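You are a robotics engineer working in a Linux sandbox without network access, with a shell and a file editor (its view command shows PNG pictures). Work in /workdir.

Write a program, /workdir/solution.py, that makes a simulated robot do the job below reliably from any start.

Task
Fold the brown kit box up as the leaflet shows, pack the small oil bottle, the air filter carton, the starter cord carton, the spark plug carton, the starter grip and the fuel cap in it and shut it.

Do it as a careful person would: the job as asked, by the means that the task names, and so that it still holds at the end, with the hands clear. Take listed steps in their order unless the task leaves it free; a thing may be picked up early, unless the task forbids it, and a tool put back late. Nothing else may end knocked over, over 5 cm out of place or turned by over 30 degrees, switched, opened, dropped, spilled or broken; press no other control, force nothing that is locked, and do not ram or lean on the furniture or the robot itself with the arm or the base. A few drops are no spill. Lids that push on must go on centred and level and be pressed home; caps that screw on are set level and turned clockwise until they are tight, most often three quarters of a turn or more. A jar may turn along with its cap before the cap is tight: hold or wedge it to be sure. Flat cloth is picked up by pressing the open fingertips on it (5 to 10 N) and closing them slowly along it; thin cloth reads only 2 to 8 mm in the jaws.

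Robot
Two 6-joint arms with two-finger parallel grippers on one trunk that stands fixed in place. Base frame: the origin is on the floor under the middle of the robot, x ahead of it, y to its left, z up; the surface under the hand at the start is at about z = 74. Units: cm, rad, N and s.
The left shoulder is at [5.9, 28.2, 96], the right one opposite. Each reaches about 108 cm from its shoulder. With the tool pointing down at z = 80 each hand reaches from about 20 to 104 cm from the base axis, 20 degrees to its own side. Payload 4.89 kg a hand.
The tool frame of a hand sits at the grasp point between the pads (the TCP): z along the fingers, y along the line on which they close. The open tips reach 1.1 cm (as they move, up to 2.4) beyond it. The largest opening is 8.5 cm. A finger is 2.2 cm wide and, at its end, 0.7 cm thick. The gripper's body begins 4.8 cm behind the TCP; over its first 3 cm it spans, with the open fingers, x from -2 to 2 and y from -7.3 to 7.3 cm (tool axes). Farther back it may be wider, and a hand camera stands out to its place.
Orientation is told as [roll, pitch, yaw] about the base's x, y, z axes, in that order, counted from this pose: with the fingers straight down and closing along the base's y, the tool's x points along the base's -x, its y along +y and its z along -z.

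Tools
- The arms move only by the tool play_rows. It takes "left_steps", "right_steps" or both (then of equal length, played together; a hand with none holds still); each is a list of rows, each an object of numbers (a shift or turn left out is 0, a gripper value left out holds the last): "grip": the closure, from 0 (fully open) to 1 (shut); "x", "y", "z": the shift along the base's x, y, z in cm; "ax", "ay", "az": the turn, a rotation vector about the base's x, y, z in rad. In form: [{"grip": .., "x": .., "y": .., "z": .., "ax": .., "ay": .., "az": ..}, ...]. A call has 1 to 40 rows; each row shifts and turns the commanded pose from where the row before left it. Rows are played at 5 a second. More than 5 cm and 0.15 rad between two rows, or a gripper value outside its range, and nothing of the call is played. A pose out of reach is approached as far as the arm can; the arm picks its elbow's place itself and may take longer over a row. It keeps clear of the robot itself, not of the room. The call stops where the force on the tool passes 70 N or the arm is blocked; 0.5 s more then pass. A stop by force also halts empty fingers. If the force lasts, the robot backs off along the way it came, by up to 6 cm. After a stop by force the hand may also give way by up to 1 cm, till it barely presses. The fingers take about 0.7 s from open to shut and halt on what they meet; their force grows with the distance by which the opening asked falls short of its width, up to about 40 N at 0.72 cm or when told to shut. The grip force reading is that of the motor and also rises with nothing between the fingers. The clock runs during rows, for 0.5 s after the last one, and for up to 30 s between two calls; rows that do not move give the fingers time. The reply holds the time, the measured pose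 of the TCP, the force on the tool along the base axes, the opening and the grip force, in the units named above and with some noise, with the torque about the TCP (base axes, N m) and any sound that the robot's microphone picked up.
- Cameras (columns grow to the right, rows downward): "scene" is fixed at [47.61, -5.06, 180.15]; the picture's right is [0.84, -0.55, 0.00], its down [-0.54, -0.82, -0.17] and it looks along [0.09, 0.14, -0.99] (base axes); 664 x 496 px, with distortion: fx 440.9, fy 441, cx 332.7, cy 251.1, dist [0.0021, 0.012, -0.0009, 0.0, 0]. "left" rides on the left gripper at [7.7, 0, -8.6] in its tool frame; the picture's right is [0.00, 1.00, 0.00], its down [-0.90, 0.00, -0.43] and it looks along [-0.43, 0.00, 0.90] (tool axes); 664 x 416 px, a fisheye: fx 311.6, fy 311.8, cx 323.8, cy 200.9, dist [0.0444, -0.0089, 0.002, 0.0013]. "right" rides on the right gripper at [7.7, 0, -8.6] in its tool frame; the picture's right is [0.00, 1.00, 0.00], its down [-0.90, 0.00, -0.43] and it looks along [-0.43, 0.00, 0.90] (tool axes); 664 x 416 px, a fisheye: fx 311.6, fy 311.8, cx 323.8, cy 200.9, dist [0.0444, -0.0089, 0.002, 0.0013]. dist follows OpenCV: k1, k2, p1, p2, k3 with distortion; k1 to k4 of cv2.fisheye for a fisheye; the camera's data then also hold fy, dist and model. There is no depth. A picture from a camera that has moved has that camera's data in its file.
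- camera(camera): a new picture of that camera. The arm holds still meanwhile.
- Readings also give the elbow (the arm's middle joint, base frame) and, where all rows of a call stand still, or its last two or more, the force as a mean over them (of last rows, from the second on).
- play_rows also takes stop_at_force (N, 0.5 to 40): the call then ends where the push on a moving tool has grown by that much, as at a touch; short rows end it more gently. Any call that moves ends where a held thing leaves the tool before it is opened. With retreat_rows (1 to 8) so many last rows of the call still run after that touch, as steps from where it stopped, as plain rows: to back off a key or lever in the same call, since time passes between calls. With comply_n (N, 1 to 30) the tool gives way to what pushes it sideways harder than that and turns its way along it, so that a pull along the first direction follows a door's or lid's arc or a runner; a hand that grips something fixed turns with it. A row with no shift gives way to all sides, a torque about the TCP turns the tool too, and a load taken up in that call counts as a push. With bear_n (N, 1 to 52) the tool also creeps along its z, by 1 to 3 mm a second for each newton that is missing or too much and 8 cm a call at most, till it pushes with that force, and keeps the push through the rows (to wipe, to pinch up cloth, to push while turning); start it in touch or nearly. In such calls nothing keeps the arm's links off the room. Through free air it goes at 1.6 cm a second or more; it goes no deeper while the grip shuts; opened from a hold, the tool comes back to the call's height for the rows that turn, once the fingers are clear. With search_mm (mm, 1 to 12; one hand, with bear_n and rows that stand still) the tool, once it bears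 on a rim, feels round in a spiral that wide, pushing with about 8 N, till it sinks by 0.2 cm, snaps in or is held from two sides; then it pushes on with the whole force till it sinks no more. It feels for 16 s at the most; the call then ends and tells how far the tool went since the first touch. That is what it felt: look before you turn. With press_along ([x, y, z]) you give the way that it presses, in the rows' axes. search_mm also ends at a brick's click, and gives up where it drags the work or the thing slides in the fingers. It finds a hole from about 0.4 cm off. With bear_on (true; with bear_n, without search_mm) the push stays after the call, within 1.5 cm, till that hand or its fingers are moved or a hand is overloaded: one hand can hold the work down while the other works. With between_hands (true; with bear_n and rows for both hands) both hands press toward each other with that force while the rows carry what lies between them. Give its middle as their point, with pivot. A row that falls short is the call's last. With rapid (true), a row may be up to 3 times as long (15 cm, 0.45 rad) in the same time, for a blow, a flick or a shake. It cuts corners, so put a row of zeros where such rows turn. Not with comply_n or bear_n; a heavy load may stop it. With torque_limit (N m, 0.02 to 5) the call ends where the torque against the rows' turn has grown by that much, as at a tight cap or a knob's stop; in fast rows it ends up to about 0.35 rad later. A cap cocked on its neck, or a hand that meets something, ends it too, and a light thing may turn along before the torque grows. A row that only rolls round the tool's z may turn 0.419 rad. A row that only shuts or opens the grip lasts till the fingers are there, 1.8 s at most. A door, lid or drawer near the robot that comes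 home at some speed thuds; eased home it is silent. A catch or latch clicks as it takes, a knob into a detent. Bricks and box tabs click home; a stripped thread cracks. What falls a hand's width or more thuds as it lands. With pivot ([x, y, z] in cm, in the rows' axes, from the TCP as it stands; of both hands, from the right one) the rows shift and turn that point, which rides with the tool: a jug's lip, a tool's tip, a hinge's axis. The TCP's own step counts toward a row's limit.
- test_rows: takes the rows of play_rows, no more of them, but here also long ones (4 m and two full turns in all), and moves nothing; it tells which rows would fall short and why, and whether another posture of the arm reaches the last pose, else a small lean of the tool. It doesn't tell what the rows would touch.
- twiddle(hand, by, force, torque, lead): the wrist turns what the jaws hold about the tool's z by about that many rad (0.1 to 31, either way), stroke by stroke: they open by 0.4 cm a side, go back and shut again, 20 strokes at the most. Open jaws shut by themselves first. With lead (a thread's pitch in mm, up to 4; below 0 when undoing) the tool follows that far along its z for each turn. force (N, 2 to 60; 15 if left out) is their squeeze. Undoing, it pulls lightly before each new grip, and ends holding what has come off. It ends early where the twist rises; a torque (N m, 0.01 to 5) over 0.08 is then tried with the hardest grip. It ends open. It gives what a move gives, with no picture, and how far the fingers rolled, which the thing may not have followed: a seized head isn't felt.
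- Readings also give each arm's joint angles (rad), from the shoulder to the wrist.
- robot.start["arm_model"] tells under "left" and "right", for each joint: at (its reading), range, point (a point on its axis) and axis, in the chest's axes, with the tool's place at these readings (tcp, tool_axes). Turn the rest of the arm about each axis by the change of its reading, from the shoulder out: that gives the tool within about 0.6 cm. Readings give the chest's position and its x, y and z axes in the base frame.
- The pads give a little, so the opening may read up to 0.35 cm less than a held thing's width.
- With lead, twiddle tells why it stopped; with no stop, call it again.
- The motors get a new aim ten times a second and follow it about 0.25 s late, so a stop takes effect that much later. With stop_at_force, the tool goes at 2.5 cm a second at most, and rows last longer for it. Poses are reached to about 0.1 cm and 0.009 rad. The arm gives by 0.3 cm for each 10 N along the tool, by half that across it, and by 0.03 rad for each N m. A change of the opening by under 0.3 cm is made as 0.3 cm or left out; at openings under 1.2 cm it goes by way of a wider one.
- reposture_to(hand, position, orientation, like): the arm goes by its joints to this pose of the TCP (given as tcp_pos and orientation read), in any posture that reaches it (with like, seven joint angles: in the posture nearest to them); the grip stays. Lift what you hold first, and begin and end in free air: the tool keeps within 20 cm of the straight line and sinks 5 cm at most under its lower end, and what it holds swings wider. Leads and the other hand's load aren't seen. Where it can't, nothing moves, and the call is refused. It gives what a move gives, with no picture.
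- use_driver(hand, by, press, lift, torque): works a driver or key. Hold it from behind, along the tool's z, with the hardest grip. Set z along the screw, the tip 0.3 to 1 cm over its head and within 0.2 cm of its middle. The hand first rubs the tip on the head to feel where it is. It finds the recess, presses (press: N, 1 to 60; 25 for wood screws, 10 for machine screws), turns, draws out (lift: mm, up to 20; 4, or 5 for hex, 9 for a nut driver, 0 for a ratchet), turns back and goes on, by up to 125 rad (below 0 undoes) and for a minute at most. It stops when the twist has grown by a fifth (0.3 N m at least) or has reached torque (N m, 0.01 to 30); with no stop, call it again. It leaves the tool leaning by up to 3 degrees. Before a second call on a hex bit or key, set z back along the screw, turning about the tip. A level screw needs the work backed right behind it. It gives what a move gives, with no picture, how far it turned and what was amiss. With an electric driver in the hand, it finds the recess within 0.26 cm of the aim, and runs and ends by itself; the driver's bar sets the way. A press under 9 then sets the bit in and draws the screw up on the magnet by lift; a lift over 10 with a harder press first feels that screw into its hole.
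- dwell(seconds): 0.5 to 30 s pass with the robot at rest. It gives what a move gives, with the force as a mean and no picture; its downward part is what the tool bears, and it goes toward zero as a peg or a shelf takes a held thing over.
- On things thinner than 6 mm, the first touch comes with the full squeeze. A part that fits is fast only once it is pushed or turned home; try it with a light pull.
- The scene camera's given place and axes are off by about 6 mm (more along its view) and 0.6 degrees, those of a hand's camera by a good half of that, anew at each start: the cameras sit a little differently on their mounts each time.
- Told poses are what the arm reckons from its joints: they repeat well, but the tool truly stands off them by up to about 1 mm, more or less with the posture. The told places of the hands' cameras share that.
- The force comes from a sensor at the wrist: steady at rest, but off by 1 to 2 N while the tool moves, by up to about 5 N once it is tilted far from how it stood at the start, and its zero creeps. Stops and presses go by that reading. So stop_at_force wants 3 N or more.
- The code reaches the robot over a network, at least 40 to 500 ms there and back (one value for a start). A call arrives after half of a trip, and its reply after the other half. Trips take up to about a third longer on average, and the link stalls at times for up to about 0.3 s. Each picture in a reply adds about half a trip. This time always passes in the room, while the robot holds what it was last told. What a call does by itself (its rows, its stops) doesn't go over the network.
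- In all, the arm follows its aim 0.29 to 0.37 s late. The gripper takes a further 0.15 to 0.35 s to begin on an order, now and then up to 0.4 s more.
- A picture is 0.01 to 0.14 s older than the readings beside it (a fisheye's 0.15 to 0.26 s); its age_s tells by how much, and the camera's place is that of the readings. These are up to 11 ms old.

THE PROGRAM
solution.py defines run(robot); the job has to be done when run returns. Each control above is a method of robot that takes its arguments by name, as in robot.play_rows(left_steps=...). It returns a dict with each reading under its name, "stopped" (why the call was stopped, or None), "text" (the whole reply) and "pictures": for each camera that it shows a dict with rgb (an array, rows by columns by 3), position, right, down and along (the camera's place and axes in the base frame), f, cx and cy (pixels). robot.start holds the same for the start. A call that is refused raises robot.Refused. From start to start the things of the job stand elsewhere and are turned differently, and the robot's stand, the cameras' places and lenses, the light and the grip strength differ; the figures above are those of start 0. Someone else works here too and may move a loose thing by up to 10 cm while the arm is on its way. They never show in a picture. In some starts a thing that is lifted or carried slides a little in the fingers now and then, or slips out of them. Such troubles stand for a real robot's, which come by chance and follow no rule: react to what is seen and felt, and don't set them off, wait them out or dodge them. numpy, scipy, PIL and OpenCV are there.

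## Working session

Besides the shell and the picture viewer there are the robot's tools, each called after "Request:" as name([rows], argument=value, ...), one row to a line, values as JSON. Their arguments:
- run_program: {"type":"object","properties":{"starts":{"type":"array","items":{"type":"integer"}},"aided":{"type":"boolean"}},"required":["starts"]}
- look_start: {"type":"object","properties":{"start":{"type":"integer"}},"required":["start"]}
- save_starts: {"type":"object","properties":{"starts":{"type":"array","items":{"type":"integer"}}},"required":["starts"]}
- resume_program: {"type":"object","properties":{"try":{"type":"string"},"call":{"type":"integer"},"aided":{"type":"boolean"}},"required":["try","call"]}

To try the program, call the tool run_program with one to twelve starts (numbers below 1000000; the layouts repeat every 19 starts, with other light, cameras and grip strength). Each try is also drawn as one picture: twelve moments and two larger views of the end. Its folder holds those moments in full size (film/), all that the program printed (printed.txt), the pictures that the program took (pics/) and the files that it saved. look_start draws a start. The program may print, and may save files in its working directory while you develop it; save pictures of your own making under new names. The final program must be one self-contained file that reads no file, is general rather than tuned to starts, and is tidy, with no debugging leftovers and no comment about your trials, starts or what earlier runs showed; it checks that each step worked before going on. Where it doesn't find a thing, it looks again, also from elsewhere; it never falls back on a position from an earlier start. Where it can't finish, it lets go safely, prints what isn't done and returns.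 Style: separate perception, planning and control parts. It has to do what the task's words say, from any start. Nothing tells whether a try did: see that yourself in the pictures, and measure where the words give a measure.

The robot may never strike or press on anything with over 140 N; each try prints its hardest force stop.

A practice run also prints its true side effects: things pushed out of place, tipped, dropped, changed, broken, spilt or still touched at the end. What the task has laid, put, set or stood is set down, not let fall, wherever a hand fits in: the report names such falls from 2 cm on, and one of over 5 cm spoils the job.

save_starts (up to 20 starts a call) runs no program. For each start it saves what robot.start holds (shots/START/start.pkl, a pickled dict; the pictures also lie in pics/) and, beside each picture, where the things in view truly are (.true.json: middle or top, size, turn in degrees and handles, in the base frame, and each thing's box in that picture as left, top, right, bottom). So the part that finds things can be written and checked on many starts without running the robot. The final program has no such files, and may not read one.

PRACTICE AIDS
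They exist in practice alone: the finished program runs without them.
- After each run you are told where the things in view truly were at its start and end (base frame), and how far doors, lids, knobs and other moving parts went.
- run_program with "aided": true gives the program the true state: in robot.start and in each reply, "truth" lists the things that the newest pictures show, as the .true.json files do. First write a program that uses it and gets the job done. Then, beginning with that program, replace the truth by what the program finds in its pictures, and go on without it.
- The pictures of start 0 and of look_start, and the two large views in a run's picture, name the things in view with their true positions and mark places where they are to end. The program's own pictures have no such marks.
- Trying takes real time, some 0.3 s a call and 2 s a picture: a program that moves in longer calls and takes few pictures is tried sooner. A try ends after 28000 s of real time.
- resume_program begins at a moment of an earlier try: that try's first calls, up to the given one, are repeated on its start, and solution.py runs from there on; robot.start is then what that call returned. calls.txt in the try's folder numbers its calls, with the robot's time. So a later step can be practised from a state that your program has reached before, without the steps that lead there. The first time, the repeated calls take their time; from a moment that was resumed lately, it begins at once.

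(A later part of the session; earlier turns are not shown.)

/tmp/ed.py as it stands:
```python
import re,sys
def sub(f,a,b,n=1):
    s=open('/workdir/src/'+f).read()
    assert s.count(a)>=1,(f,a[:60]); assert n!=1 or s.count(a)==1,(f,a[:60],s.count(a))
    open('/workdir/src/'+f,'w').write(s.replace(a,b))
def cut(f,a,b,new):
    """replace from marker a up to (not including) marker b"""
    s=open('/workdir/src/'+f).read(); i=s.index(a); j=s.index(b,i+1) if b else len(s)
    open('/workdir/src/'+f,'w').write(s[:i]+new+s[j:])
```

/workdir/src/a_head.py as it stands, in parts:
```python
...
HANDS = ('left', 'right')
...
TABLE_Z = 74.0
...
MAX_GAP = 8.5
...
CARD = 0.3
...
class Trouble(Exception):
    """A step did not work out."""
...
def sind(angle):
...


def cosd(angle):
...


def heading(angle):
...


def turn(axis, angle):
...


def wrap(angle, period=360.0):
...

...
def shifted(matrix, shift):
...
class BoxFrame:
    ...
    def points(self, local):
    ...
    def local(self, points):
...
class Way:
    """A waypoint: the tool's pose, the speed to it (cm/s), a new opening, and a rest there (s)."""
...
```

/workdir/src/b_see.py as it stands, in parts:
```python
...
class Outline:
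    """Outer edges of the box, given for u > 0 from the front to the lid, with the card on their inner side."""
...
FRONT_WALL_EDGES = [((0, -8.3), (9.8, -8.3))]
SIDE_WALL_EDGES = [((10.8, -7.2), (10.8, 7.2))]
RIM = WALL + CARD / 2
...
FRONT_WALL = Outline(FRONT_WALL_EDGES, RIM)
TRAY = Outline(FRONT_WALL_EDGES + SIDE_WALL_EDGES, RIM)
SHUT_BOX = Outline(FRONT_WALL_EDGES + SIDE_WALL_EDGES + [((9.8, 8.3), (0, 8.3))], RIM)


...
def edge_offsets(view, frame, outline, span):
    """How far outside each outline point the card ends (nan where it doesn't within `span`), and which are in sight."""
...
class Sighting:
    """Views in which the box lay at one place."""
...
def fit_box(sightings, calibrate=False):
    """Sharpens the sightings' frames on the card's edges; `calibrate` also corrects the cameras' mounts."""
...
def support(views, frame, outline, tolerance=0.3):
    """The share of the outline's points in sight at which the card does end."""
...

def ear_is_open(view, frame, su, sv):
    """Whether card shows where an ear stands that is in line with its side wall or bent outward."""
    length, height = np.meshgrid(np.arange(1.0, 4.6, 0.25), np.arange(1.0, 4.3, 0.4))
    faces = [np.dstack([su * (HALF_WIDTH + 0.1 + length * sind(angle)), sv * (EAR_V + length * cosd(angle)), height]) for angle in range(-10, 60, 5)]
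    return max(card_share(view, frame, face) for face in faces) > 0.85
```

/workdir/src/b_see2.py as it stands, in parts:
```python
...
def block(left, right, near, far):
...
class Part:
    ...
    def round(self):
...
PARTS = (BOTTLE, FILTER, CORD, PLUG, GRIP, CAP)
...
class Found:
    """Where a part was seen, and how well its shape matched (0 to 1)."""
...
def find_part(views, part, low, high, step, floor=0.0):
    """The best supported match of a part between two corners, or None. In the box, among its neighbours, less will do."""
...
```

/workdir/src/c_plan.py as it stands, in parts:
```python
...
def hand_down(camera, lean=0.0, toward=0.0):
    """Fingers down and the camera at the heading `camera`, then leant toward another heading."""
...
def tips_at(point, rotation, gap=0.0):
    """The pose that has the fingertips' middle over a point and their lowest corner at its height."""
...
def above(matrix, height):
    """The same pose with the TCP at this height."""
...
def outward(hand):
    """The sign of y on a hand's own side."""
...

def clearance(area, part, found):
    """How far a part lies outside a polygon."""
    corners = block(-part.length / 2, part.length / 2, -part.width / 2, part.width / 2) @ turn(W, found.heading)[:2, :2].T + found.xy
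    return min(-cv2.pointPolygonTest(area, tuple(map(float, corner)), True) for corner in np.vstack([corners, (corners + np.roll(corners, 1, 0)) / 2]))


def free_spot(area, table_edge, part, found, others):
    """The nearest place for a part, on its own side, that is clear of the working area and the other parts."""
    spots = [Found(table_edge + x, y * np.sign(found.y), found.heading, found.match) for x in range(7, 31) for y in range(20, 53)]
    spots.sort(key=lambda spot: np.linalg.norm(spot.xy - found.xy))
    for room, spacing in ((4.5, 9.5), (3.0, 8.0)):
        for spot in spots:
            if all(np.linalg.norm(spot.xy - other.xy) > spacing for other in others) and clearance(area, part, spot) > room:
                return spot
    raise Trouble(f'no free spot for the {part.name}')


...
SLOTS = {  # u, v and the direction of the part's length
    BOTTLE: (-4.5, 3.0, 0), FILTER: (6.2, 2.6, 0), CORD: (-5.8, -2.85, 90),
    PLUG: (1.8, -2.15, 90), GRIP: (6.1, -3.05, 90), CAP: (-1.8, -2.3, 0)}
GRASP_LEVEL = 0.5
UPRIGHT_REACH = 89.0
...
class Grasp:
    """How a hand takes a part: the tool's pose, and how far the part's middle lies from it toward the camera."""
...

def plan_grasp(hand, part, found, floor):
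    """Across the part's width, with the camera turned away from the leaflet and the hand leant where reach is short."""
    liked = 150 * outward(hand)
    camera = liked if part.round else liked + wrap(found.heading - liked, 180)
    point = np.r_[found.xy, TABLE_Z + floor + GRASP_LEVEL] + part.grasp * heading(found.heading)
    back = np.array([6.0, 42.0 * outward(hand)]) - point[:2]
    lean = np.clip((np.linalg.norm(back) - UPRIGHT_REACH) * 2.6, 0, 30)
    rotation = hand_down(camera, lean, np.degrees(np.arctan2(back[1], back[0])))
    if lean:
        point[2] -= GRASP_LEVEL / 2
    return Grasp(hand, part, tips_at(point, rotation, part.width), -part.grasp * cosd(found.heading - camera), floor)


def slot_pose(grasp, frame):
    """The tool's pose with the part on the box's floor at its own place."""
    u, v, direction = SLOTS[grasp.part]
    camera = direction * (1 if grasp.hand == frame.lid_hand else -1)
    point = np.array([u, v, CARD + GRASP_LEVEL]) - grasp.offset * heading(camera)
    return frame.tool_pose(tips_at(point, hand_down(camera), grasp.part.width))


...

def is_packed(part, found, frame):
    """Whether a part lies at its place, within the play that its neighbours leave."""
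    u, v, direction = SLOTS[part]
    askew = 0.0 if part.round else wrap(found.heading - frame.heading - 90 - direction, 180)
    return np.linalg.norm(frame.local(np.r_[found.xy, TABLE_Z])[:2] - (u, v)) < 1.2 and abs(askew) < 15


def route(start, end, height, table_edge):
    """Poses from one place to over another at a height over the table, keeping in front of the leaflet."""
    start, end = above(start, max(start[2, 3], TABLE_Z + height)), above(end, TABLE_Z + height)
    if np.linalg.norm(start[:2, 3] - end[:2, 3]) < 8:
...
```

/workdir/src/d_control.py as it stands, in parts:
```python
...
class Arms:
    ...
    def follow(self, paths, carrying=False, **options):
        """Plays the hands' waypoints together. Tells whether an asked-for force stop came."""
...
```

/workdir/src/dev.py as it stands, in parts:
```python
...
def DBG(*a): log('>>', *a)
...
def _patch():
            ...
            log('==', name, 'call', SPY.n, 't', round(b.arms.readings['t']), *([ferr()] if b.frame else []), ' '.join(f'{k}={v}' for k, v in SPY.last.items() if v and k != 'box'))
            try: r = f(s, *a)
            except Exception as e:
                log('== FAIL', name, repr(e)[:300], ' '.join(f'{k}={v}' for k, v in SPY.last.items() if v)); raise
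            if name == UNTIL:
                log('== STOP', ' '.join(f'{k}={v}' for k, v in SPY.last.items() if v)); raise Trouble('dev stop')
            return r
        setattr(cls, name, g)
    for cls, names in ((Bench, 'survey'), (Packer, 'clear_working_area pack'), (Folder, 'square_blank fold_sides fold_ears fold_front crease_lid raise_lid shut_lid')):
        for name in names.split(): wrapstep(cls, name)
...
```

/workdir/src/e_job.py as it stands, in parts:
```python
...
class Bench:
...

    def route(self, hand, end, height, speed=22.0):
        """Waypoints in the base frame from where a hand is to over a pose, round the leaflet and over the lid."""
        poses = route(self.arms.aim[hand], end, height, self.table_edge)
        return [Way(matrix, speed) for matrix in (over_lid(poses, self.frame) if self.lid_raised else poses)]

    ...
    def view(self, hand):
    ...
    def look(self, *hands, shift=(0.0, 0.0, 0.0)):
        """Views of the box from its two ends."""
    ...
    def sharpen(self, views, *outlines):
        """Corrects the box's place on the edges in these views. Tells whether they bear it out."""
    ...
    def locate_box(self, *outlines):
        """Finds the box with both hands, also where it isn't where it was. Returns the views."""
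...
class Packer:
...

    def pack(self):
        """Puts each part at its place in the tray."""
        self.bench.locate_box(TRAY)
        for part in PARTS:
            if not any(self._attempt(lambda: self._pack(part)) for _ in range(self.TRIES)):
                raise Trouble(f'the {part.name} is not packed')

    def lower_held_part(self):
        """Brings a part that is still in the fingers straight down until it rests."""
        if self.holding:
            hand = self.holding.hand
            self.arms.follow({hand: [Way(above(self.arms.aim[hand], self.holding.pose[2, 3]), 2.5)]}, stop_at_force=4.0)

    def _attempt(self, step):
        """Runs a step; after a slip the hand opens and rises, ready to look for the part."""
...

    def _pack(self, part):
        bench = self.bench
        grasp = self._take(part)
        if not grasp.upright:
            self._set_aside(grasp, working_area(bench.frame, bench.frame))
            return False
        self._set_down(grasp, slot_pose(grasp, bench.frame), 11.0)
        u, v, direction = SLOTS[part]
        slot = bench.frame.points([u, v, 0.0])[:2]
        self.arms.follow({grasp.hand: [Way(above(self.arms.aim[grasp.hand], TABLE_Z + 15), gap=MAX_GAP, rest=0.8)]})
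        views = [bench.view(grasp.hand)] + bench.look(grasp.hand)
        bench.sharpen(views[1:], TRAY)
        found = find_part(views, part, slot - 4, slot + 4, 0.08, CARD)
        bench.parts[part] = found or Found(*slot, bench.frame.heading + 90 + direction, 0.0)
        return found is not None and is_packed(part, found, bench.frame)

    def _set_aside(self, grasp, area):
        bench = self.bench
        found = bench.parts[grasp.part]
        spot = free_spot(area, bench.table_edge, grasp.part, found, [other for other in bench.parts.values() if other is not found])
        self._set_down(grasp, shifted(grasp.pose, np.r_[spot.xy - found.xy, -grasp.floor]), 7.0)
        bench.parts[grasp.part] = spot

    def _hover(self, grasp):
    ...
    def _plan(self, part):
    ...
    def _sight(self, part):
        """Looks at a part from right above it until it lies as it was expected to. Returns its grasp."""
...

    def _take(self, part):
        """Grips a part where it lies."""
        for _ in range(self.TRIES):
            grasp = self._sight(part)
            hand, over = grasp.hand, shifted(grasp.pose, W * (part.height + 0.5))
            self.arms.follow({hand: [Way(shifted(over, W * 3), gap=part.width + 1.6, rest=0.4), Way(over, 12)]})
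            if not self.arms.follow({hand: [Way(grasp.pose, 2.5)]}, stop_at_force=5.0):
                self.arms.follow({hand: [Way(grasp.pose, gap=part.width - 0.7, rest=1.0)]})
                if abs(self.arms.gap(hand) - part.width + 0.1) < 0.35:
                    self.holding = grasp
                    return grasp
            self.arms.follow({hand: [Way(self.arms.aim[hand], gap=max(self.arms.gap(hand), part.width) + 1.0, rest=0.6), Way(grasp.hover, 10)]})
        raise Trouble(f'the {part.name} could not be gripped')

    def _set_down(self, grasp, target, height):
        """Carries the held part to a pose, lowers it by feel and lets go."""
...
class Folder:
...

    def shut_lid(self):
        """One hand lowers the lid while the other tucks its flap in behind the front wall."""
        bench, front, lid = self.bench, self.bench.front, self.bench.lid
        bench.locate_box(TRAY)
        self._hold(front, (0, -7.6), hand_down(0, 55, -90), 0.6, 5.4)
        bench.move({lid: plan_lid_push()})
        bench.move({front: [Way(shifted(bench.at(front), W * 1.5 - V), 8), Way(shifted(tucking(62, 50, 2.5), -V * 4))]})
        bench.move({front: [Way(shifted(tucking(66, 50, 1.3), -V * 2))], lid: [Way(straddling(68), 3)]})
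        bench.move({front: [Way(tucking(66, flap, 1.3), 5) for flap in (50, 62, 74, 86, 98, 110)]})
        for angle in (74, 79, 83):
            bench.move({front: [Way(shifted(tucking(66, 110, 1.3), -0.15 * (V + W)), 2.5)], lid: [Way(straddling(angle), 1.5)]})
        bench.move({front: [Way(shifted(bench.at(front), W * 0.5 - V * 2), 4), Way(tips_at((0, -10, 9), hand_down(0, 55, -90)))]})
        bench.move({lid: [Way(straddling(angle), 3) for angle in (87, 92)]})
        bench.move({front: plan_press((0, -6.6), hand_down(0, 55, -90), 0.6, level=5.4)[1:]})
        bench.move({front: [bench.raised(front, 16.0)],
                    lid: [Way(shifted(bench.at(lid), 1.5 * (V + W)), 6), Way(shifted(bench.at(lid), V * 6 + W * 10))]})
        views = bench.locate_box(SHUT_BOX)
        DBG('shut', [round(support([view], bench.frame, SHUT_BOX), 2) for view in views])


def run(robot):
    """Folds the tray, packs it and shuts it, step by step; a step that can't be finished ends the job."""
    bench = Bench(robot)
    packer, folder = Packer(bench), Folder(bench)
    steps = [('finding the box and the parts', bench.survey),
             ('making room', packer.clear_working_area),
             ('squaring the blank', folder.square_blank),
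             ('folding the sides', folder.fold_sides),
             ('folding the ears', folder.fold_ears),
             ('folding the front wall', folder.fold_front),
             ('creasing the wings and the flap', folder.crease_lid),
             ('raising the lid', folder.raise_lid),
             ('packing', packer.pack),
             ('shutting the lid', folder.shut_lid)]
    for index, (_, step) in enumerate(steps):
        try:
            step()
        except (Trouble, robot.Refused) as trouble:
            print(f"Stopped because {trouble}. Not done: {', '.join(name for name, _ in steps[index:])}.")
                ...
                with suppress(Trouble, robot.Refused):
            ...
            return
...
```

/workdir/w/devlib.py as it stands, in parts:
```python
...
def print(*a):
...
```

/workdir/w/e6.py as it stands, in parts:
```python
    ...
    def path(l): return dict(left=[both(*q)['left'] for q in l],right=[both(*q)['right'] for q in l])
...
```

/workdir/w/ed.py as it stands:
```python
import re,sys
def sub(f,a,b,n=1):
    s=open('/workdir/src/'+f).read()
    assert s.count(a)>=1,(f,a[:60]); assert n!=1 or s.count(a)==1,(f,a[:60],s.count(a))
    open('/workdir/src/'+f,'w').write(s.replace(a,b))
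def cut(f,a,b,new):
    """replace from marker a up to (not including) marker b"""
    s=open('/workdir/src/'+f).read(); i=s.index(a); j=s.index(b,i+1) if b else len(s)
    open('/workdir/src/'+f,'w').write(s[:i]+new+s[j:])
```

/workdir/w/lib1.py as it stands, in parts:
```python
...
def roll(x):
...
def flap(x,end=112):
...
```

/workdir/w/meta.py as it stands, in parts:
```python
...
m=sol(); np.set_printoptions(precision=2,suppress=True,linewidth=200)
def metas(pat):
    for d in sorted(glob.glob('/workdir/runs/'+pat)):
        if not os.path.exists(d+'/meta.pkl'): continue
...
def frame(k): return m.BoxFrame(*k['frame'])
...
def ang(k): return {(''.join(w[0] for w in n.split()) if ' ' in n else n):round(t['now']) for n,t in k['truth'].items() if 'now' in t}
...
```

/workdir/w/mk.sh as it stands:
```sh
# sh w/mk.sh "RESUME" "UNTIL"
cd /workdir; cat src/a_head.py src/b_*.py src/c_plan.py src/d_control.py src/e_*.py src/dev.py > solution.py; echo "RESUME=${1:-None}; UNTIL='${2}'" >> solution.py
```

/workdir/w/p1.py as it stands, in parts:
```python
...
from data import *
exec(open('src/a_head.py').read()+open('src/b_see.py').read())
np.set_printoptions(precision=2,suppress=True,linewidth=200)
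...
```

View /workdir/w/r.png

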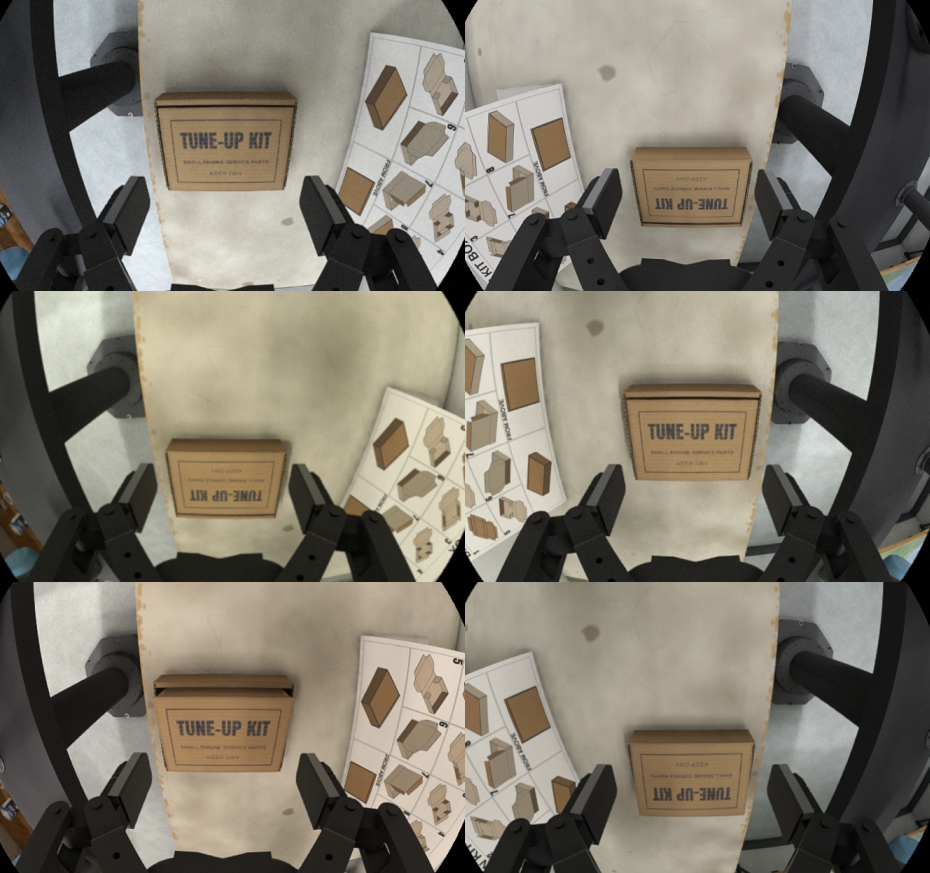

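```bash
cd /workdir && cat > /tmp/e2.py <<'EOF'
import sys; sys.path.insert(0,'/workdir/w')
from ed import *
cut('c_plan.py','def plan_grasp(','def slot_pose','''def leaning(hand, xy):
    """How far, and toward which heading, a hand has to lean to reach a place on the table."""
    back = np.array([6.0, 42.0 * outward(hand)]) - xy
    return np.interp(np.linalg.norm(back) - UPRIGHT_REACH, [0, 8, 11, 14.5, 16.5], [0, 20, 30, 45, 58]), np.degrees(np.arctan2(back[1], back[0]))


def plan_grasp(hand, part, found, floor):
    """Across the part's width, with the camera turned away from the leaflet."""
    liked = 150 * outward(hand)
    camera = liked if part.round else liked + wrap(found.heading - liked, 180)
    point = np.r_[found.xy, TABLE_Z + floor + GRASP_LEVEL] + part.grasp * heading(found.heading)
    rotation = hand_down(camera, *leaning(hand, point[:2]))
    return Grasp(hand, part, tips_at(point, rotation, part.width), -part.grasp * cosd(found.heading - camera), floor)


def plan_hook(hand, part, found):
    """The shut fingers behind a part that is too far out, and the pull that brings it within an upright hand's reach."""
    _, back = leaning(hand, found.xy)
    depth = abs(cosd(found.heading - back)) * part.length / 2 + abs(sind(found.heading - back)) * part.width / 2
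    point = np.r_[found.xy, TABLE_Z + GRASP_LEVEL] - (depth + 1.4) * heading(back)
    pull = next(length for length in range(30) if not leaning(hand, found.xy + length * heading(back)[:2])[0]) + 1.5
    return tips_at(point, hand_down(back - 90 * outward(hand), leaning(hand, point[:2])[0], back)), pull * heading(back)


''')
cut('c_plan.py','def is_packed(','def route(','''def is_packed(part, found, frame):
    """Whether a part lies at its place and leaves room for the lid's wings and flap."""
    u, v, direction = SLOTS[part]
    askew = 0.0 if part.round else wrap(found.heading - frame.heading - 90 - direction, 180)
    outline = frame.local(np.c_[footprint(part, found), np.zeros(8)])
    at_place = np.linalg.norm(outline.mean(0)[:2] - (u, v)) < 1.2 and abs(askew) < 15
    return at_place and abs(outline[:, 0]).max() < 9.7 and outline[:, 1].min() > -7.0


''')
cut('c_plan.py','def clearance(','def free_spot','''def footprint(part, found):
    """The corners and the sides' middles of the oblong that a part covers."""
    corners = block(-part.length / 2, part.length / 2, -part.width / 2, part.width / 2) @ turn(W, found.heading)[:2, :2].T + found.xy
    return np.vstack([corners, (corners + np.roll(corners, 1, 0)) / 2])


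def clearance(area, part, found):
    """How far a part lies outside a polygon."""
    return min(-cv2.pointPolygonTest(area, tuple(map(float, point)), True) for point in footprint(part, found))


''')
sub('b_see.py','def ear_is_open(','''def lid_is_shut(view, frame):
    """Whether, seen from behind, the lid has sunk out of the way of the front wall's rim."""
    return support([view], frame, FRONT_WALL, 0.55) > 0.6


def ear_is_open(''')
cut('e_job.py','    def pack(self):','    def lower_held_part','''    def gather(self):
        """Draws the parts that lie far out nearer, while nothing stands in the way."""
        for part in list(self.bench.parts):
            if not self._plan(part).upright:
                self._reach(part)

    def pack(self):
        """Puts each part at its place in the tray, and checks at the end that they all still lie there."""
        bench = self.bench
        bench.locate_box(TRAY)
        for part in PARTS:
            self._pack(part)
        views = bench.locate_box(TRAY)
        for part in PARTS:
            if not self._seen_packed(views, part):
                self._sight(part)
                if not is_packed(part, bench.parts[part], bench.frame):
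                    self._pack(part)

''')
cut('e_job.py','    def _pack(self, part):','    def _set_aside','''    def _pack(self, part):
        if not any(self._attempt(lambda: self._put_in(part)) for _ in range(self.TRIES)):
            raise Trouble(f'the {part.name} is not packed')

    def _put_in(self, part):
        bench = self.bench
        grasp = self._take(part)
        self._set_down(grasp, slot_pose(grasp, bench.frame), 11.0)
        self.arms.follow({grasp.hand: [Way(above(self.arms.aim[grasp.hand], TABLE_Z + 15), gap=MAX_GAP, rest=0.8)]})
        views = [bench.view(grasp.hand)] + bench.look(grasp.hand)
        bench.sharpen(views[1:], TRAY)
        return self._seen_packed(views, part)

    def _seen_packed(self, views, part):
        """Notes where these views show a part near its place in the tray. Tells whether it lies well."""
        bench = self.bench
        u, v, direction = SLOTS[part]
        slot = bench.frame.points([u, v, 0.0])[:2]
        found = find_part(views, part, slot - 4, slot + 4, 0.08, CARD)
        bench.parts[part] = found or Found(*slot, bench.frame.heading + 90 + direction, 0.0)
        return found is not None and is_packed(part, found, bench.frame)

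''')
sub('e_job.py','''    def _take(self, part):
        """Grips a part where it lies."""
        for _ in range(self.TRIES):
            grasp = self._sight(part)
''','''    def _reach(self, part):
        """Sights a part, and hooks it nearer as long as an upright hand doesn't reach it. Returns its grasp."""
        for _ in range(self.TRIES):
            grasp = self._sight(part)
            if grasp.upright:
                return grasp
            hand, found = grasp.hand, self.bench.parts[part]
            behind, pull = plan_hook(hand, part, found)
            self.arms.follow({hand: [Way(shifted(behind, W * 8), gap=0.0, rest=0.4), Way(shifted(behind, W * 3), 12)]})
            self.arms.follow({hand: [Way(behind, 2.5)]}, stop_at_force=4.0)
            end = shifted(self.arms.aim[hand], pull)
            self.arms.follow({hand: [Way(end, 5), Way(shifted(end, W * 8), 10)]})
            self.bench.parts[part] = Found(*(found.xy + pull[:2]), found.heading, 0.0)
        raise Trouble(f'the {part.name} is out of reach')

    def _take(self, part):
        """Grips a part where it lies."""
        for _ in range(self.TRIES):
            grasp = self._reach(part)
''')
sub('e_job.py','''        """One hand lowers the lid while the other tucks its flap in behind the front wall."""
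        bench, front, lid = self.bench, self.bench.front, self.bench.lid
        bench.locate_box(TRAY)
''','''        """Shuts the lid, and looks whether it stays down with the hands off it."""
        bench = self.bench
        for _ in range(self.TRIES):
            self._tuck_lid_in()
            views = dict(zip(HANDS, bench.locate_box(SHUT_BOX)))
            DBG('shut', [round(support([view], bench.frame, SHUT_BOX), 2) for view in views.values()], lid_is_shut(views[bench.lid], bench.frame))
            if lid_is_shut(views[bench.lid], bench.frame):
                return
        raise Trouble('the lid does not stay shut')

    def _tuck_lid_in(self):
        """One hand lowers the lid while the other tucks its flap in behind the front wall."""
        bench, front, lid = self.bench, self.bench.front, self.bench.lid
''')
sub('e_job.py','''        views = bench.locate_box(SHUT_BOX)
        DBG('shut', [round(support([view], bench.frame, SHUT_BOX), 2) for view in views])
''','')
sub('e_job.py',"""             ('folding the sides',""","""             ('gathering the parts', packer.gather),
             ('folding the sides',""")
sub('dev.py',"'clear_working_area pack'","'clear_working_area gather pack'")
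EOF
python /tmp/e2.py && sh w/mk.sh && python w/fake2.py 9 17 2>&1 | tail -20; cat w/fake2.py | head -80
```

```text
9 calls 237 t 576 ['old_front1533/oll_front1555/_play1098:c3.4', 'old_front1533/oll_front1561/_play1098:c4.4', 'The box is folded, packed and shut.']
17 calls 237 t 572 ['old_front1533/oll_front1555/_play1098:c3.4', 'old_front1533/oll_front1561/_play1098:c4.4', 'The box is folded, packed and shut.']
import sys,types,os; sys.path.insert(0,'/workdir/w')
from fake import *
os.chdir('/workdir')
src=''.join(open('src/'+f).read() for f in sorted(os.listdir('src')) if f[1]=='_')
for i in map(int,sys.argv[1:]):
    m=types.ModuleType('sol'); sys.modules['sol']=m; exec(src,m.__dict__); T=truth(i); f=Fake(i,False); b=T['brown kit box']; B=[]
    m.DBG=m.INHAND=lambda *a:None; m.View=lambda *a:None; m.fit_box=m.learn_colours=lambda *a,**k:None
    m.support=lambda *a:1.; m.card_share=lambda *a:0.; m.Arms.clicks=property(lambda s:f.n,lambda s,v:None)
    m.find_table_edge=lambda v:b['centre'][0]-21; m.search_box=lambda *a:m.BoxFrame(*b['centre'][:2],b['yaw']+90)
    i0=m.Bench.__init__
    def init(s,r): i0(s,r); B.append(s)
    m.Bench.__init__=init; m.is_packed=lambda *a:True
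    def fp(v,p,*a):
        t=T['small oil bottle' if p is m.BOTTLE else p.name]; return B[0].parts.get(p) or m.Found(*t['centre'][:2],t['yaw'],1.)
    m.find_part=fp; m.Arms.GIVE=0; rng=np.random.default_rng(0)
    m.Arms.force=lambda s,h:np.array([0,0,30+1000*rng.random()]); m.Arms.gap=lambda s,h:f.g[h]+.6 if f.g[h]>.1 else .5
    if os.environ.get('PATCH'): exec(os.environ['PATCH'])
    pr=f.play_rows; out=[]
    def play(**kw):
        import traceback
        r=pr(**kw); c,e=f.worst[-1]; j7=max(abs(a.q[5]) for a in f.arm.values())
        if c<float(os.environ.get("C",4.5)) or e>.1 or j7>2.9: out.append('%s:c%.1f%s%s'%('/'.join(f'{k.name[-9:]}{k.lineno}' for k in traceback.extract_stack()[2:-1] if k.name not in('follow','move','<lambda>','<genexpr>','_attempt')),c,' reach%.1f'%e if e>.1 else '',' j7 %.2f'%j7 if j7>2.9 else ''))
        return r
    f.play_rows=play; m.print=lambda *a:out.append(a[0][:60]); m.run(f); print(i,'calls',f.n,'t',round(f.t),out,flush=True)
```

```bash
cd /workdir && cat > /tmp/e3.py <<'EOF'
import sys; sys.path.insert(0,'/workdir/w')
from ed import *
cut('b_see.py','def lid_is_shut(','def ear_is_open','''def lid_is_shut(front_view, lid_view, frame):
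    """Whether, seen from either end, the box ends at the far wall's rim, with no lid standing over it."""
    return min(support([front_view], frame, BACK_WALL, 0.6), support([lid_view], frame, FRONT_WALL, 0.6)) > 0.6


''')
sub('b_see.py',"SHUT_BOX = Outline(FRONT_WALL_EDGES + SIDE_WALL_EDGES + [((9.8, 8.3), (0, 8.3))], RIM)\n","")
sub('b_see.py',"TRAY = Outline(","BACK_WALL = Outline([((9.8, 8.4), (0, 8.4))], RIM)\nTRAY = Outline(")
cut('e_job.py',"            views = dict(zip(HANDS, bench.locate_box(SHUT_BOX)))","                return\n","""            views = dict(zip(HANDS, bench.locate_box(TRAY)))
            if lid_is_shut(views[bench.front], views[bench.lid], bench.frame):
""")
EOF
python /tmp/e3.py && cd w && cat > s5.py <<'EOF'
from meta import *
for d in sorted(glob.glob('/workdir/runs/'+sys.argv[1])):
    ks=[k for k in metas(os.path.basename(d)) if k['step']=='shut_lid']
    if not ks: continue
    o=ks[0]['run']
    for kk in (ks[:2],ks[-2:]):
        f=frame(kk[0]); vs={k['hand']:view(k) for k in kk}; s=m.Sighting(list(vs.values()),(m.TRAY,),f); m.fit_box([s]); f=s.frame
        o+=' | tray %.2f'%m.support(list(vs.values()),f,m.TRAY)
        for h,out in ((f.lid_hand,m.FRONT_WALL),(f.front_hand,m.BACK_WALL)):
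            off,ins=m.edge_offsets(vs[h],f,out,2.0); o+=' sup %.2f off %5.2f'%(m.support([vs[h]],f,out,.6),np.nanmedian(off) if np.isfinite(off).any() else 9)
        o+=' %s lid %d'%(m.lid_is_shut(vs[f.front_hand],vs[f.lid_hand],f),ang(kk[-1]).get('lid',0))
    print(o)
EOF
python s5.py '04[45]_*'; cd ..; sh w/mk.sh; python w/fake2.py 9
```

```text
044_start3 | tray 1.00 sup 1.00 off  0.12 sup 0.04 off -0.88 False lid 0 | tray 1.00 sup 1.00 off  0.10 sup 1.00 off  0.00 True lid 91
045_start0 | tray 1.00 sup 1.00 off  0.16 sup 0.00 off -0.96 False lid 0 | tray 1.00 sup 1.00 off  0.12 sup 1.00 off -0.24 True lid 91
045_start1 | tray 1.00 sup 1.00 off  0.08 sup 0.00 off -0.88 False lid 0 | tray 1.00 sup 1.00 off  0.12 sup 1.00 off  0.08 True lid 93
045_start11 | tray 1.00 sup 1.00 off  0.20 sup 0.00 off -0.84 False lid 0 | tray 1.00 sup 1.00 off  0.20 sup 1.00 off  0.04 True lid 92
045_start13 | tray 1.00 sup 1.00 off  0.02 sup 0.00 off -0.96 False lid 0 | tray 1.00 sup 1.00 off  0.04 sup 1.00 off -0.16 True lid 92
045_start15 | tray 1.00 sup 1.00 off  0.20 sup 0.00 off -1.24 False lid 0 | tray 1.00 sup 1.00 off  0.28 sup 1.00 off  0.04 True lid 93
045_start17 | tray 1.00 sup 1.00 off  0.16 sup 0.00 off -0.88 False lid 0 | tray 1.00 sup 1.00 off  0.20 sup 1.00 off  0.00 True lid 92
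045_start2 | tray 1.00 sup 1.00 off  0.04 sup 0.00 off -0.96 False lid 0 | tray 1.00 sup 1.00 off  0.08 sup 1.00 off  0.04 True lid 93
045_start4 | tray 1.00 sup 1.00 off  0.12 sup 0.00 off -0.92 False lid 0 | tray 1.00 sup 0.75 off  0.08 sup 1.00 off  0.00 True lid 92
045_start5 | tray 1.00 sup 1.00 off  0.28 sup 0.00 off -0.96 False lid 0 | tray 1.00 sup 1.00 off  0.20 sup 1.00 off  0.00 True lid 93
045_start6 | tray 1.00 sup 1.00 off  0.16 sup 0.00 off -1.00 False lid 0 | tray 1.00 sup 1.00 off  0.20 sup 1.00 off  0.04 True lid 93
045_start7 | tray 1.00 sup 1.00 off  0.16 sup 0.00 off -0.84 False lid 0 | tray 0.70 sup 0.00 off  1.40 sup 1.00 off  0.08 False lid 84
9 calls 237 t 576 ['old_front1533/oll_front1555/_play1098:c3.4', 'old_front1533/oll_front1561/_play1098:c4.4', 'The box is folded, packed and shut.']
```

```bash
cd /workdir && sed -i 's/support(\[lid_view\], frame, FRONT_WALL, 0.6)) > 0.6/support([lid_view], frame, FRONT_WALL, 0.6)) > 0.45/' src/b_see.py && sh w/mk.sh && grep -c "0.6)) > 0.45" solution.py
```

```text
1
```

Request:
run_program(starts=[28,26,27,29,31,33,35,37,22,36,47,21], aided=true)

```text
start 28: the program ran to its end; ended at 625 s after 256 calls; force stops 0; side effects: none; picture: runs/046_start28/film.png
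truly, at the start (base frame, cm): brown kit box middle [75.9, 3.4, 74.1], turned -169.0 degrees; small oil bottle middle [102.8, -32.1, 75.0], turned -74.0 degrees; brown kit box inside top [75.9, 3.2, 74.3], turned -169.0 degrees; air filter carton middle [67.9, 34.6, 75.0], turned -171.0 degrees; starter cord carton middle [94.5, 47.8, 75.0], turned 85.0 degrees; spark plug carton middle [79.7, 36.7, 75.1], turned 48.0 degrees; starter grip middle [63.6, -37.9, 74.9], turned 40.0 degrees; fuel cap middle [60.2, -19.4, 75.0], turned 80.0 degrees; brown kit box right front ear middle [60.9, 11.5, 74.1], turned to -0.0 degrees (shut 90.0, open 0.0); brown kit box right back ear middle [64.9, -9.5, 74.1], turned to 0.0 degrees (shut 90.0, open 0.0); brown kit box inner wall middle [72.9, 19.5, 74.1], turned to -0.0 degrees (shut 90.0, open 0.0); brown kit box right lid wing middle [67.8, -19.7, 74.1], turned to 0.0 degrees (shut 90.0, open 0.0); brown kit box wall top middle [73.4, 16.8, 74.1], turned to -0.0 degrees (shut 90.0, open 0.0); brown kit box right side middle [62.9, 1.0, 74.1], turned to 0.0 degrees (shut 90.0, open 0.0); brown kit box front wall middle [73.9, 13.9, 74.1], turned to -0.0 degrees (shut 90.0, open 0.0); brown kit box back wall middle [77.9, -7.2, 74.1], turned to -0.0 degrees (shut 90.0, open 0.0)
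truly, at the end (base frame, cm): brown kit box middle [69.8, 3.6, 74.1], turned -178.0 degrees; brown kit box wall top middle [69.5, 11.4, 79.3], turned to 89.8 degrees (shut 90.0, open 0.0); brown kit box lid middle [69.9, 2.9, 79.4], turned to 91.4 degrees (shut 90.0, open 0.0); brown kit box lid flap middle [69.6, 10.6, 77.4], turned to 88.1 degrees (shut 90.0, open 0.0); brown kit box inner wall middle [69.5, 11.1, 76.7], turned to 89.4 degrees (shut 90.0, open 0.0); brown kit box front wall middle [69.5, 11.8, 76.7], turned to 89.4 degrees (shut 90.0, open 0.0); brown kit box back wall middle [70.1, -4.7, 76.7], turned to 87.5 degrees (shut 90.0, open 0.0); brown kit box right lid wing middle [59.9, 2.9, 77.5], turned to 98.4 degrees (shut 90.0, open 0.0); brown kit box left side middle [80.5, 4.0, 76.7], turned to 89.7 degrees (shut 90.0, open 0.0); brown kit box right side middle [59.2, 3.2, 76.7], turned to 89.3 degrees (shut 90.0, open 0.0); box leaflet middle [106.2, 19.4, 87.3], turned -70.0 degrees
truly, parts that move: brown kit box right front ear turns from 90 (shut) to 0 (open) degrees: -0 at the start, -28.9 to 159.7 on the way, 89.6 at the end; brown kit box right back ear turns from 90 (shut) to 0 (open) degrees: 0 at the start, -28.8 to 158.6 on the way, 89.4 at the end; brown kit box inner wall turns from 90 (shut) to 0 (open) degrees: -0 at the start, -0 to 109.2 on the way, 89.4 at the end; brown kit box right lid wing turns from 90 (shut) to 0 (open) degrees: 0 at the start, 0 to 171.2 on the way, 98.4 at the end; brown kit box wall top turns from 90 (shut) to 0 (open) degrees: -0 at the start, -0.2 to 97.9 on the way, 89.8 at the end; brown kit box right side turns from 90 (shut) to 0 (open) degrees: 0 at the start, 0 to 147.2 on the way, 89.3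 at the end; brown kit box front wall turns from 90 (shut) to 0 (open) degrees: -0 at the start, -0.1 to 90.5 on the way, 89.4 at the end; brown kit box back wall turns from 90 (shut) to 0 (open) degrees: -0 at the start, -0.1 to 90.5 on the way, 87.5 at the end
The box is folded, packed and shut.

start 26: the program ran to its end; ended at 648 s after 262 calls; force stops 0; side effects: none; picture: runs/046_start26/film.png
truly, at the start (base frame, cm): brown kit box middle [59.9, 16.8, 74.1], turned 160.0 degrees; small oil bottle middle [47.8, -20.8, 75.0], turned 26.0 degrees; brown kit box inside top [59.8, 16.7, 74.3], turned 160.0 degrees; air filter carton middle [45.1, 41.6, 75.0], turned 171.0 degrees; starter cord carton middle [64.2, 43.1, 75.0], turned 100.0 degrees; spark plug carton middle [63.1, 56.3, 75.1], turned 55.0 degrees; starter grip middle [50.8, -29.6, 74.9], turned 27.0 degrees; fuel cap middle [64.1, -21.2, 75.0], turned 122.0 degrees; brown kit box right front ear middle [51.0, 31.4, 74.1], turned to -0.0 degrees (shut 90.0, open 0.0); brown kit box left lid wing middle [64.1, -7.3, 74.1], turned to 0.0 degrees (shut 90.0, open 0.0); brown kit box inner wall middle [65.4, 32.3, 74.1], turned to -0.0 degrees (shut 90.0, open 0.0); brown kit box wall top middle [64.4, 29.7, 74.1], turned to -0.0 degrees (shut 90.0, open 0.0); brown kit box lid flap middle [49.5, -12.0, 74.1], turned to 0.0 degrees (shut 90.0, open 0.0); brown kit box front wall middle [63.5, 26.9, 74.1], turned to -0.0 degrees (shut 90.0, open 0.0); brown kit box lid middle [52.8, -2.9, 74.1], turned to 0.0 degrees (shut 90.0, open 0.0); brown kit box right side middle [47.4, 21.3, 74.1], turned to 0.0 degrees (shut 90.0, open 0.0)
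truly, at the end (base frame, cm): brown kit box wall top middle [54.2, 16.4, 79.2], turned to 94.5 degrees (shut 90.0, open 0.0); brown kit box lid middle [54.3, 7.8, 79.1], turned to 93.3 degrees (shut 90.0, open 0.0); brown kit box lid flap middle [54.2, 15.6, 76.9], turned to 86.5 degrees (shut 90.0, open 0.0); brown kit box front wall middle [54.2, 16.7, 76.7], turned to 89.5 degrees (shut 90.0, open 0.0); brown kit box inner wall middle [54.2, 16.0, 76.7], turned to 84.7 degrees (shut 90.0, open 0.0); brown kit box back wall middle [54.3, 0.3, 76.7], turned to 87.6 degrees (shut 90.0, open 0.0); brown kit box right side middle [43.6, 8.5, 76.7], turned to 89.8 degrees (shut 90.0, open 0.0); brown kit box left side middle [64.9, 8.6, 76.7], turned to 89.8 degrees (shut 90.0, open 0.0); box leaflet middle [90.9, 5.9, 87.3], turned -83.0 degrees
truly, parts that move: brown kit box right front ear turns from 90 (shut) to 0 (open) degrees: -0 at the start, -53.4 to 158.2 on the way, 89.6 at the end; brown kit box left lid wing turns from 90 (shut) to 0 (open) degrees: 0 at the start, 0 to 165.6 on the way, 95.1 at the end; brown kit box inner wall turns from 90 (shut) to 0 (open) degrees: -0 at the start, -0 to 109.1 on the way, 84.7 at the end; brown kit box wall top turns from 90 (shut) to 0 (open) degrees: -0 at the start, -0 to 97.7 on the way, 94.5 at the end; brown kit box lid flap turns from 90 (shut) to 0 (open) degrees: 0 at the start, 0 to 120 on the way, 86.5 at the end; brown kit box front wall turns from 90 (shut) to 0 (open) degrees: -0 at the start, -0.1 to 90.5 on the way, 89.5 at the end; brown kit box lid turns from 90 (shut) to 0 (open) degrees: 0 at the start, -0.3 to 93.3 on the way, 93.3 at the end; brown kit box right side turns from 90 (shut)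 to 0 (open) degrees: 0 at the start, 0 to 153.4 on the way, 89.8 at the end
The box is folded, packed and shut.

start 27: the program ran to its end; ended at 640 s after 250 calls; force stops 0; side effects: none; picture: runs/046_start27/film.png
truly, at the start (base frame, cm): brown kit box middle [69.1, 8.6, 74.1], turned 175.0 degrees; small oil bottle middle [78.0, -36.3, 75.0], turned -96.0 degrees; brown kit box inside top [69.1, 8.4, 74.3], turned 175.0 degrees; air filter carton middle [82.7, 39.7, 75.0], turned 70.0 degrees; starter cord carton middle [55.5, 41.2, 75.0], turned 100.0 degrees; spark plug carton middle [59.0, 33.1, 75.1], turned -10.0 degrees; starter grip middle [84.4, -32.3, 74.9], turned -78.0 degrees; fuel cap middle [57.5, -28.2, 75.0], turned 150.0 degrees; brown kit box right lid wing middle [55.2, -11.6, 74.1], turned to 0.0 degrees (shut 90.0, open 0.0); brown kit box lid flap middle [66.5, -22.0, 74.1], turned to 0.0 degrees (shut 90.0, open 0.0); brown kit box lid middle [67.3, -12.3, 74.1], turned to 0.0 degrees (shut 90.0, open 0.0); brown kit box right back ear middle [55.0, -1.0, 74.1], turned to 0.0 degrees (shut 90.0, open 0.0); brown kit box inner wall middle [70.4, 25.0, 74.1], turned to -0.0 degrees (shut 90.0, open 0.0); brown kit box wall top middle [70.2, 22.1, 74.1], turned to -0.0 degrees (shut 90.0, open 0.0); brown kit box back wall middle [68.2, -2.1, 74.1], turned to -0.0 degrees (shut 90.0, open 0.0); brown kit box front wall middle [70.0, 19.2, 74.1], turned to -0.0 degrees (shut 90.0, open 0.0)
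truly, at the end (base frame, cm): brown kit box middle [59.6, 8.5, 74.1], turned 180.0 degrees; brown kit box wall top middle [59.6, 16.4, 79.3], turned to 89.7 degrees (shut 90.0, open 0.0); brown kit box lid flap middle [59.6, 15.5, 77.7], turned to 89.0 degrees (shut 90.0, open 0.0); brown kit box lid middle [59.6, 7.8, 79.6], turned to 90.3 degrees (shut 90.0, open 0.0); brown kit box front wall middle [59.6, 16.7, 76.7], turned to 89.4 degrees (shut 90.0, open 0.0); brown kit box back wall middle [59.5, 0.2, 76.7], turned to 87.4 degrees (shut 90.0, open 0.0); brown kit box right lid wing middle [49.7, 8.2, 77.6], turned to 98.6 degrees (shut 90.0, open 0.0); brown kit box right side middle [48.9, 8.6, 76.7], turned to 89.3 degrees (shut 90.0, open 0.0); brown kit box left side middle [70.3, 8.5, 76.7], turned to 89.3 degrees (shut 90.0, open 0.0); box leaflet middle [97.8, -0.8, 87.3], turned -103.0 degrees
truly, parts that move: brown kit box right lid wing turns from 90 (shut) to 0 (open) degrees: 0 at the start, 0 to 170.8 on the way, 98.6 at the end; brown kit box lid flap turns from 90 (shut) to 0 (open) degrees: 0 at the start, 0 to 123.3 on the way, 89 at the end; brown kit box lid turns from 90 (shut) to 0 (open) degrees: 0 at the start, -0.3 to 90.4 on the way, 90.3 at the end; brown kit box right back ear turns from 90 (shut) to 0 (open) degrees: 0 at the start, -46.4 to 158.8 on the way, 89.4 at the end; brown kit box inner wall turns from 90 (shut) to 0 (open) degrees: -0 at the start, -0 to 109.6 on the way, 89.5 at the end; brown kit box wall top turns from 90 (shut) to 0 (open) degrees: -0 at the start, -0 to 97.6 on the way, 89.7 at the end; brown kit box back wall turns from 90 (shut) to 0 (open) degrees: -0 at the start, -0.1 to 90.5 on the way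, 87.4 at the end; brown kit box front wall turns from 90 (shut) to 0 (open) degrees: -0 at the start, -0.1 to 90.5 on the way, 89.4 at the end
The box is folded, packed and shut.

start 29: the program ran to its end; ended at 578 s after 250 calls; force stops 0; side effects: none; picture: runs/046_start29/film.png
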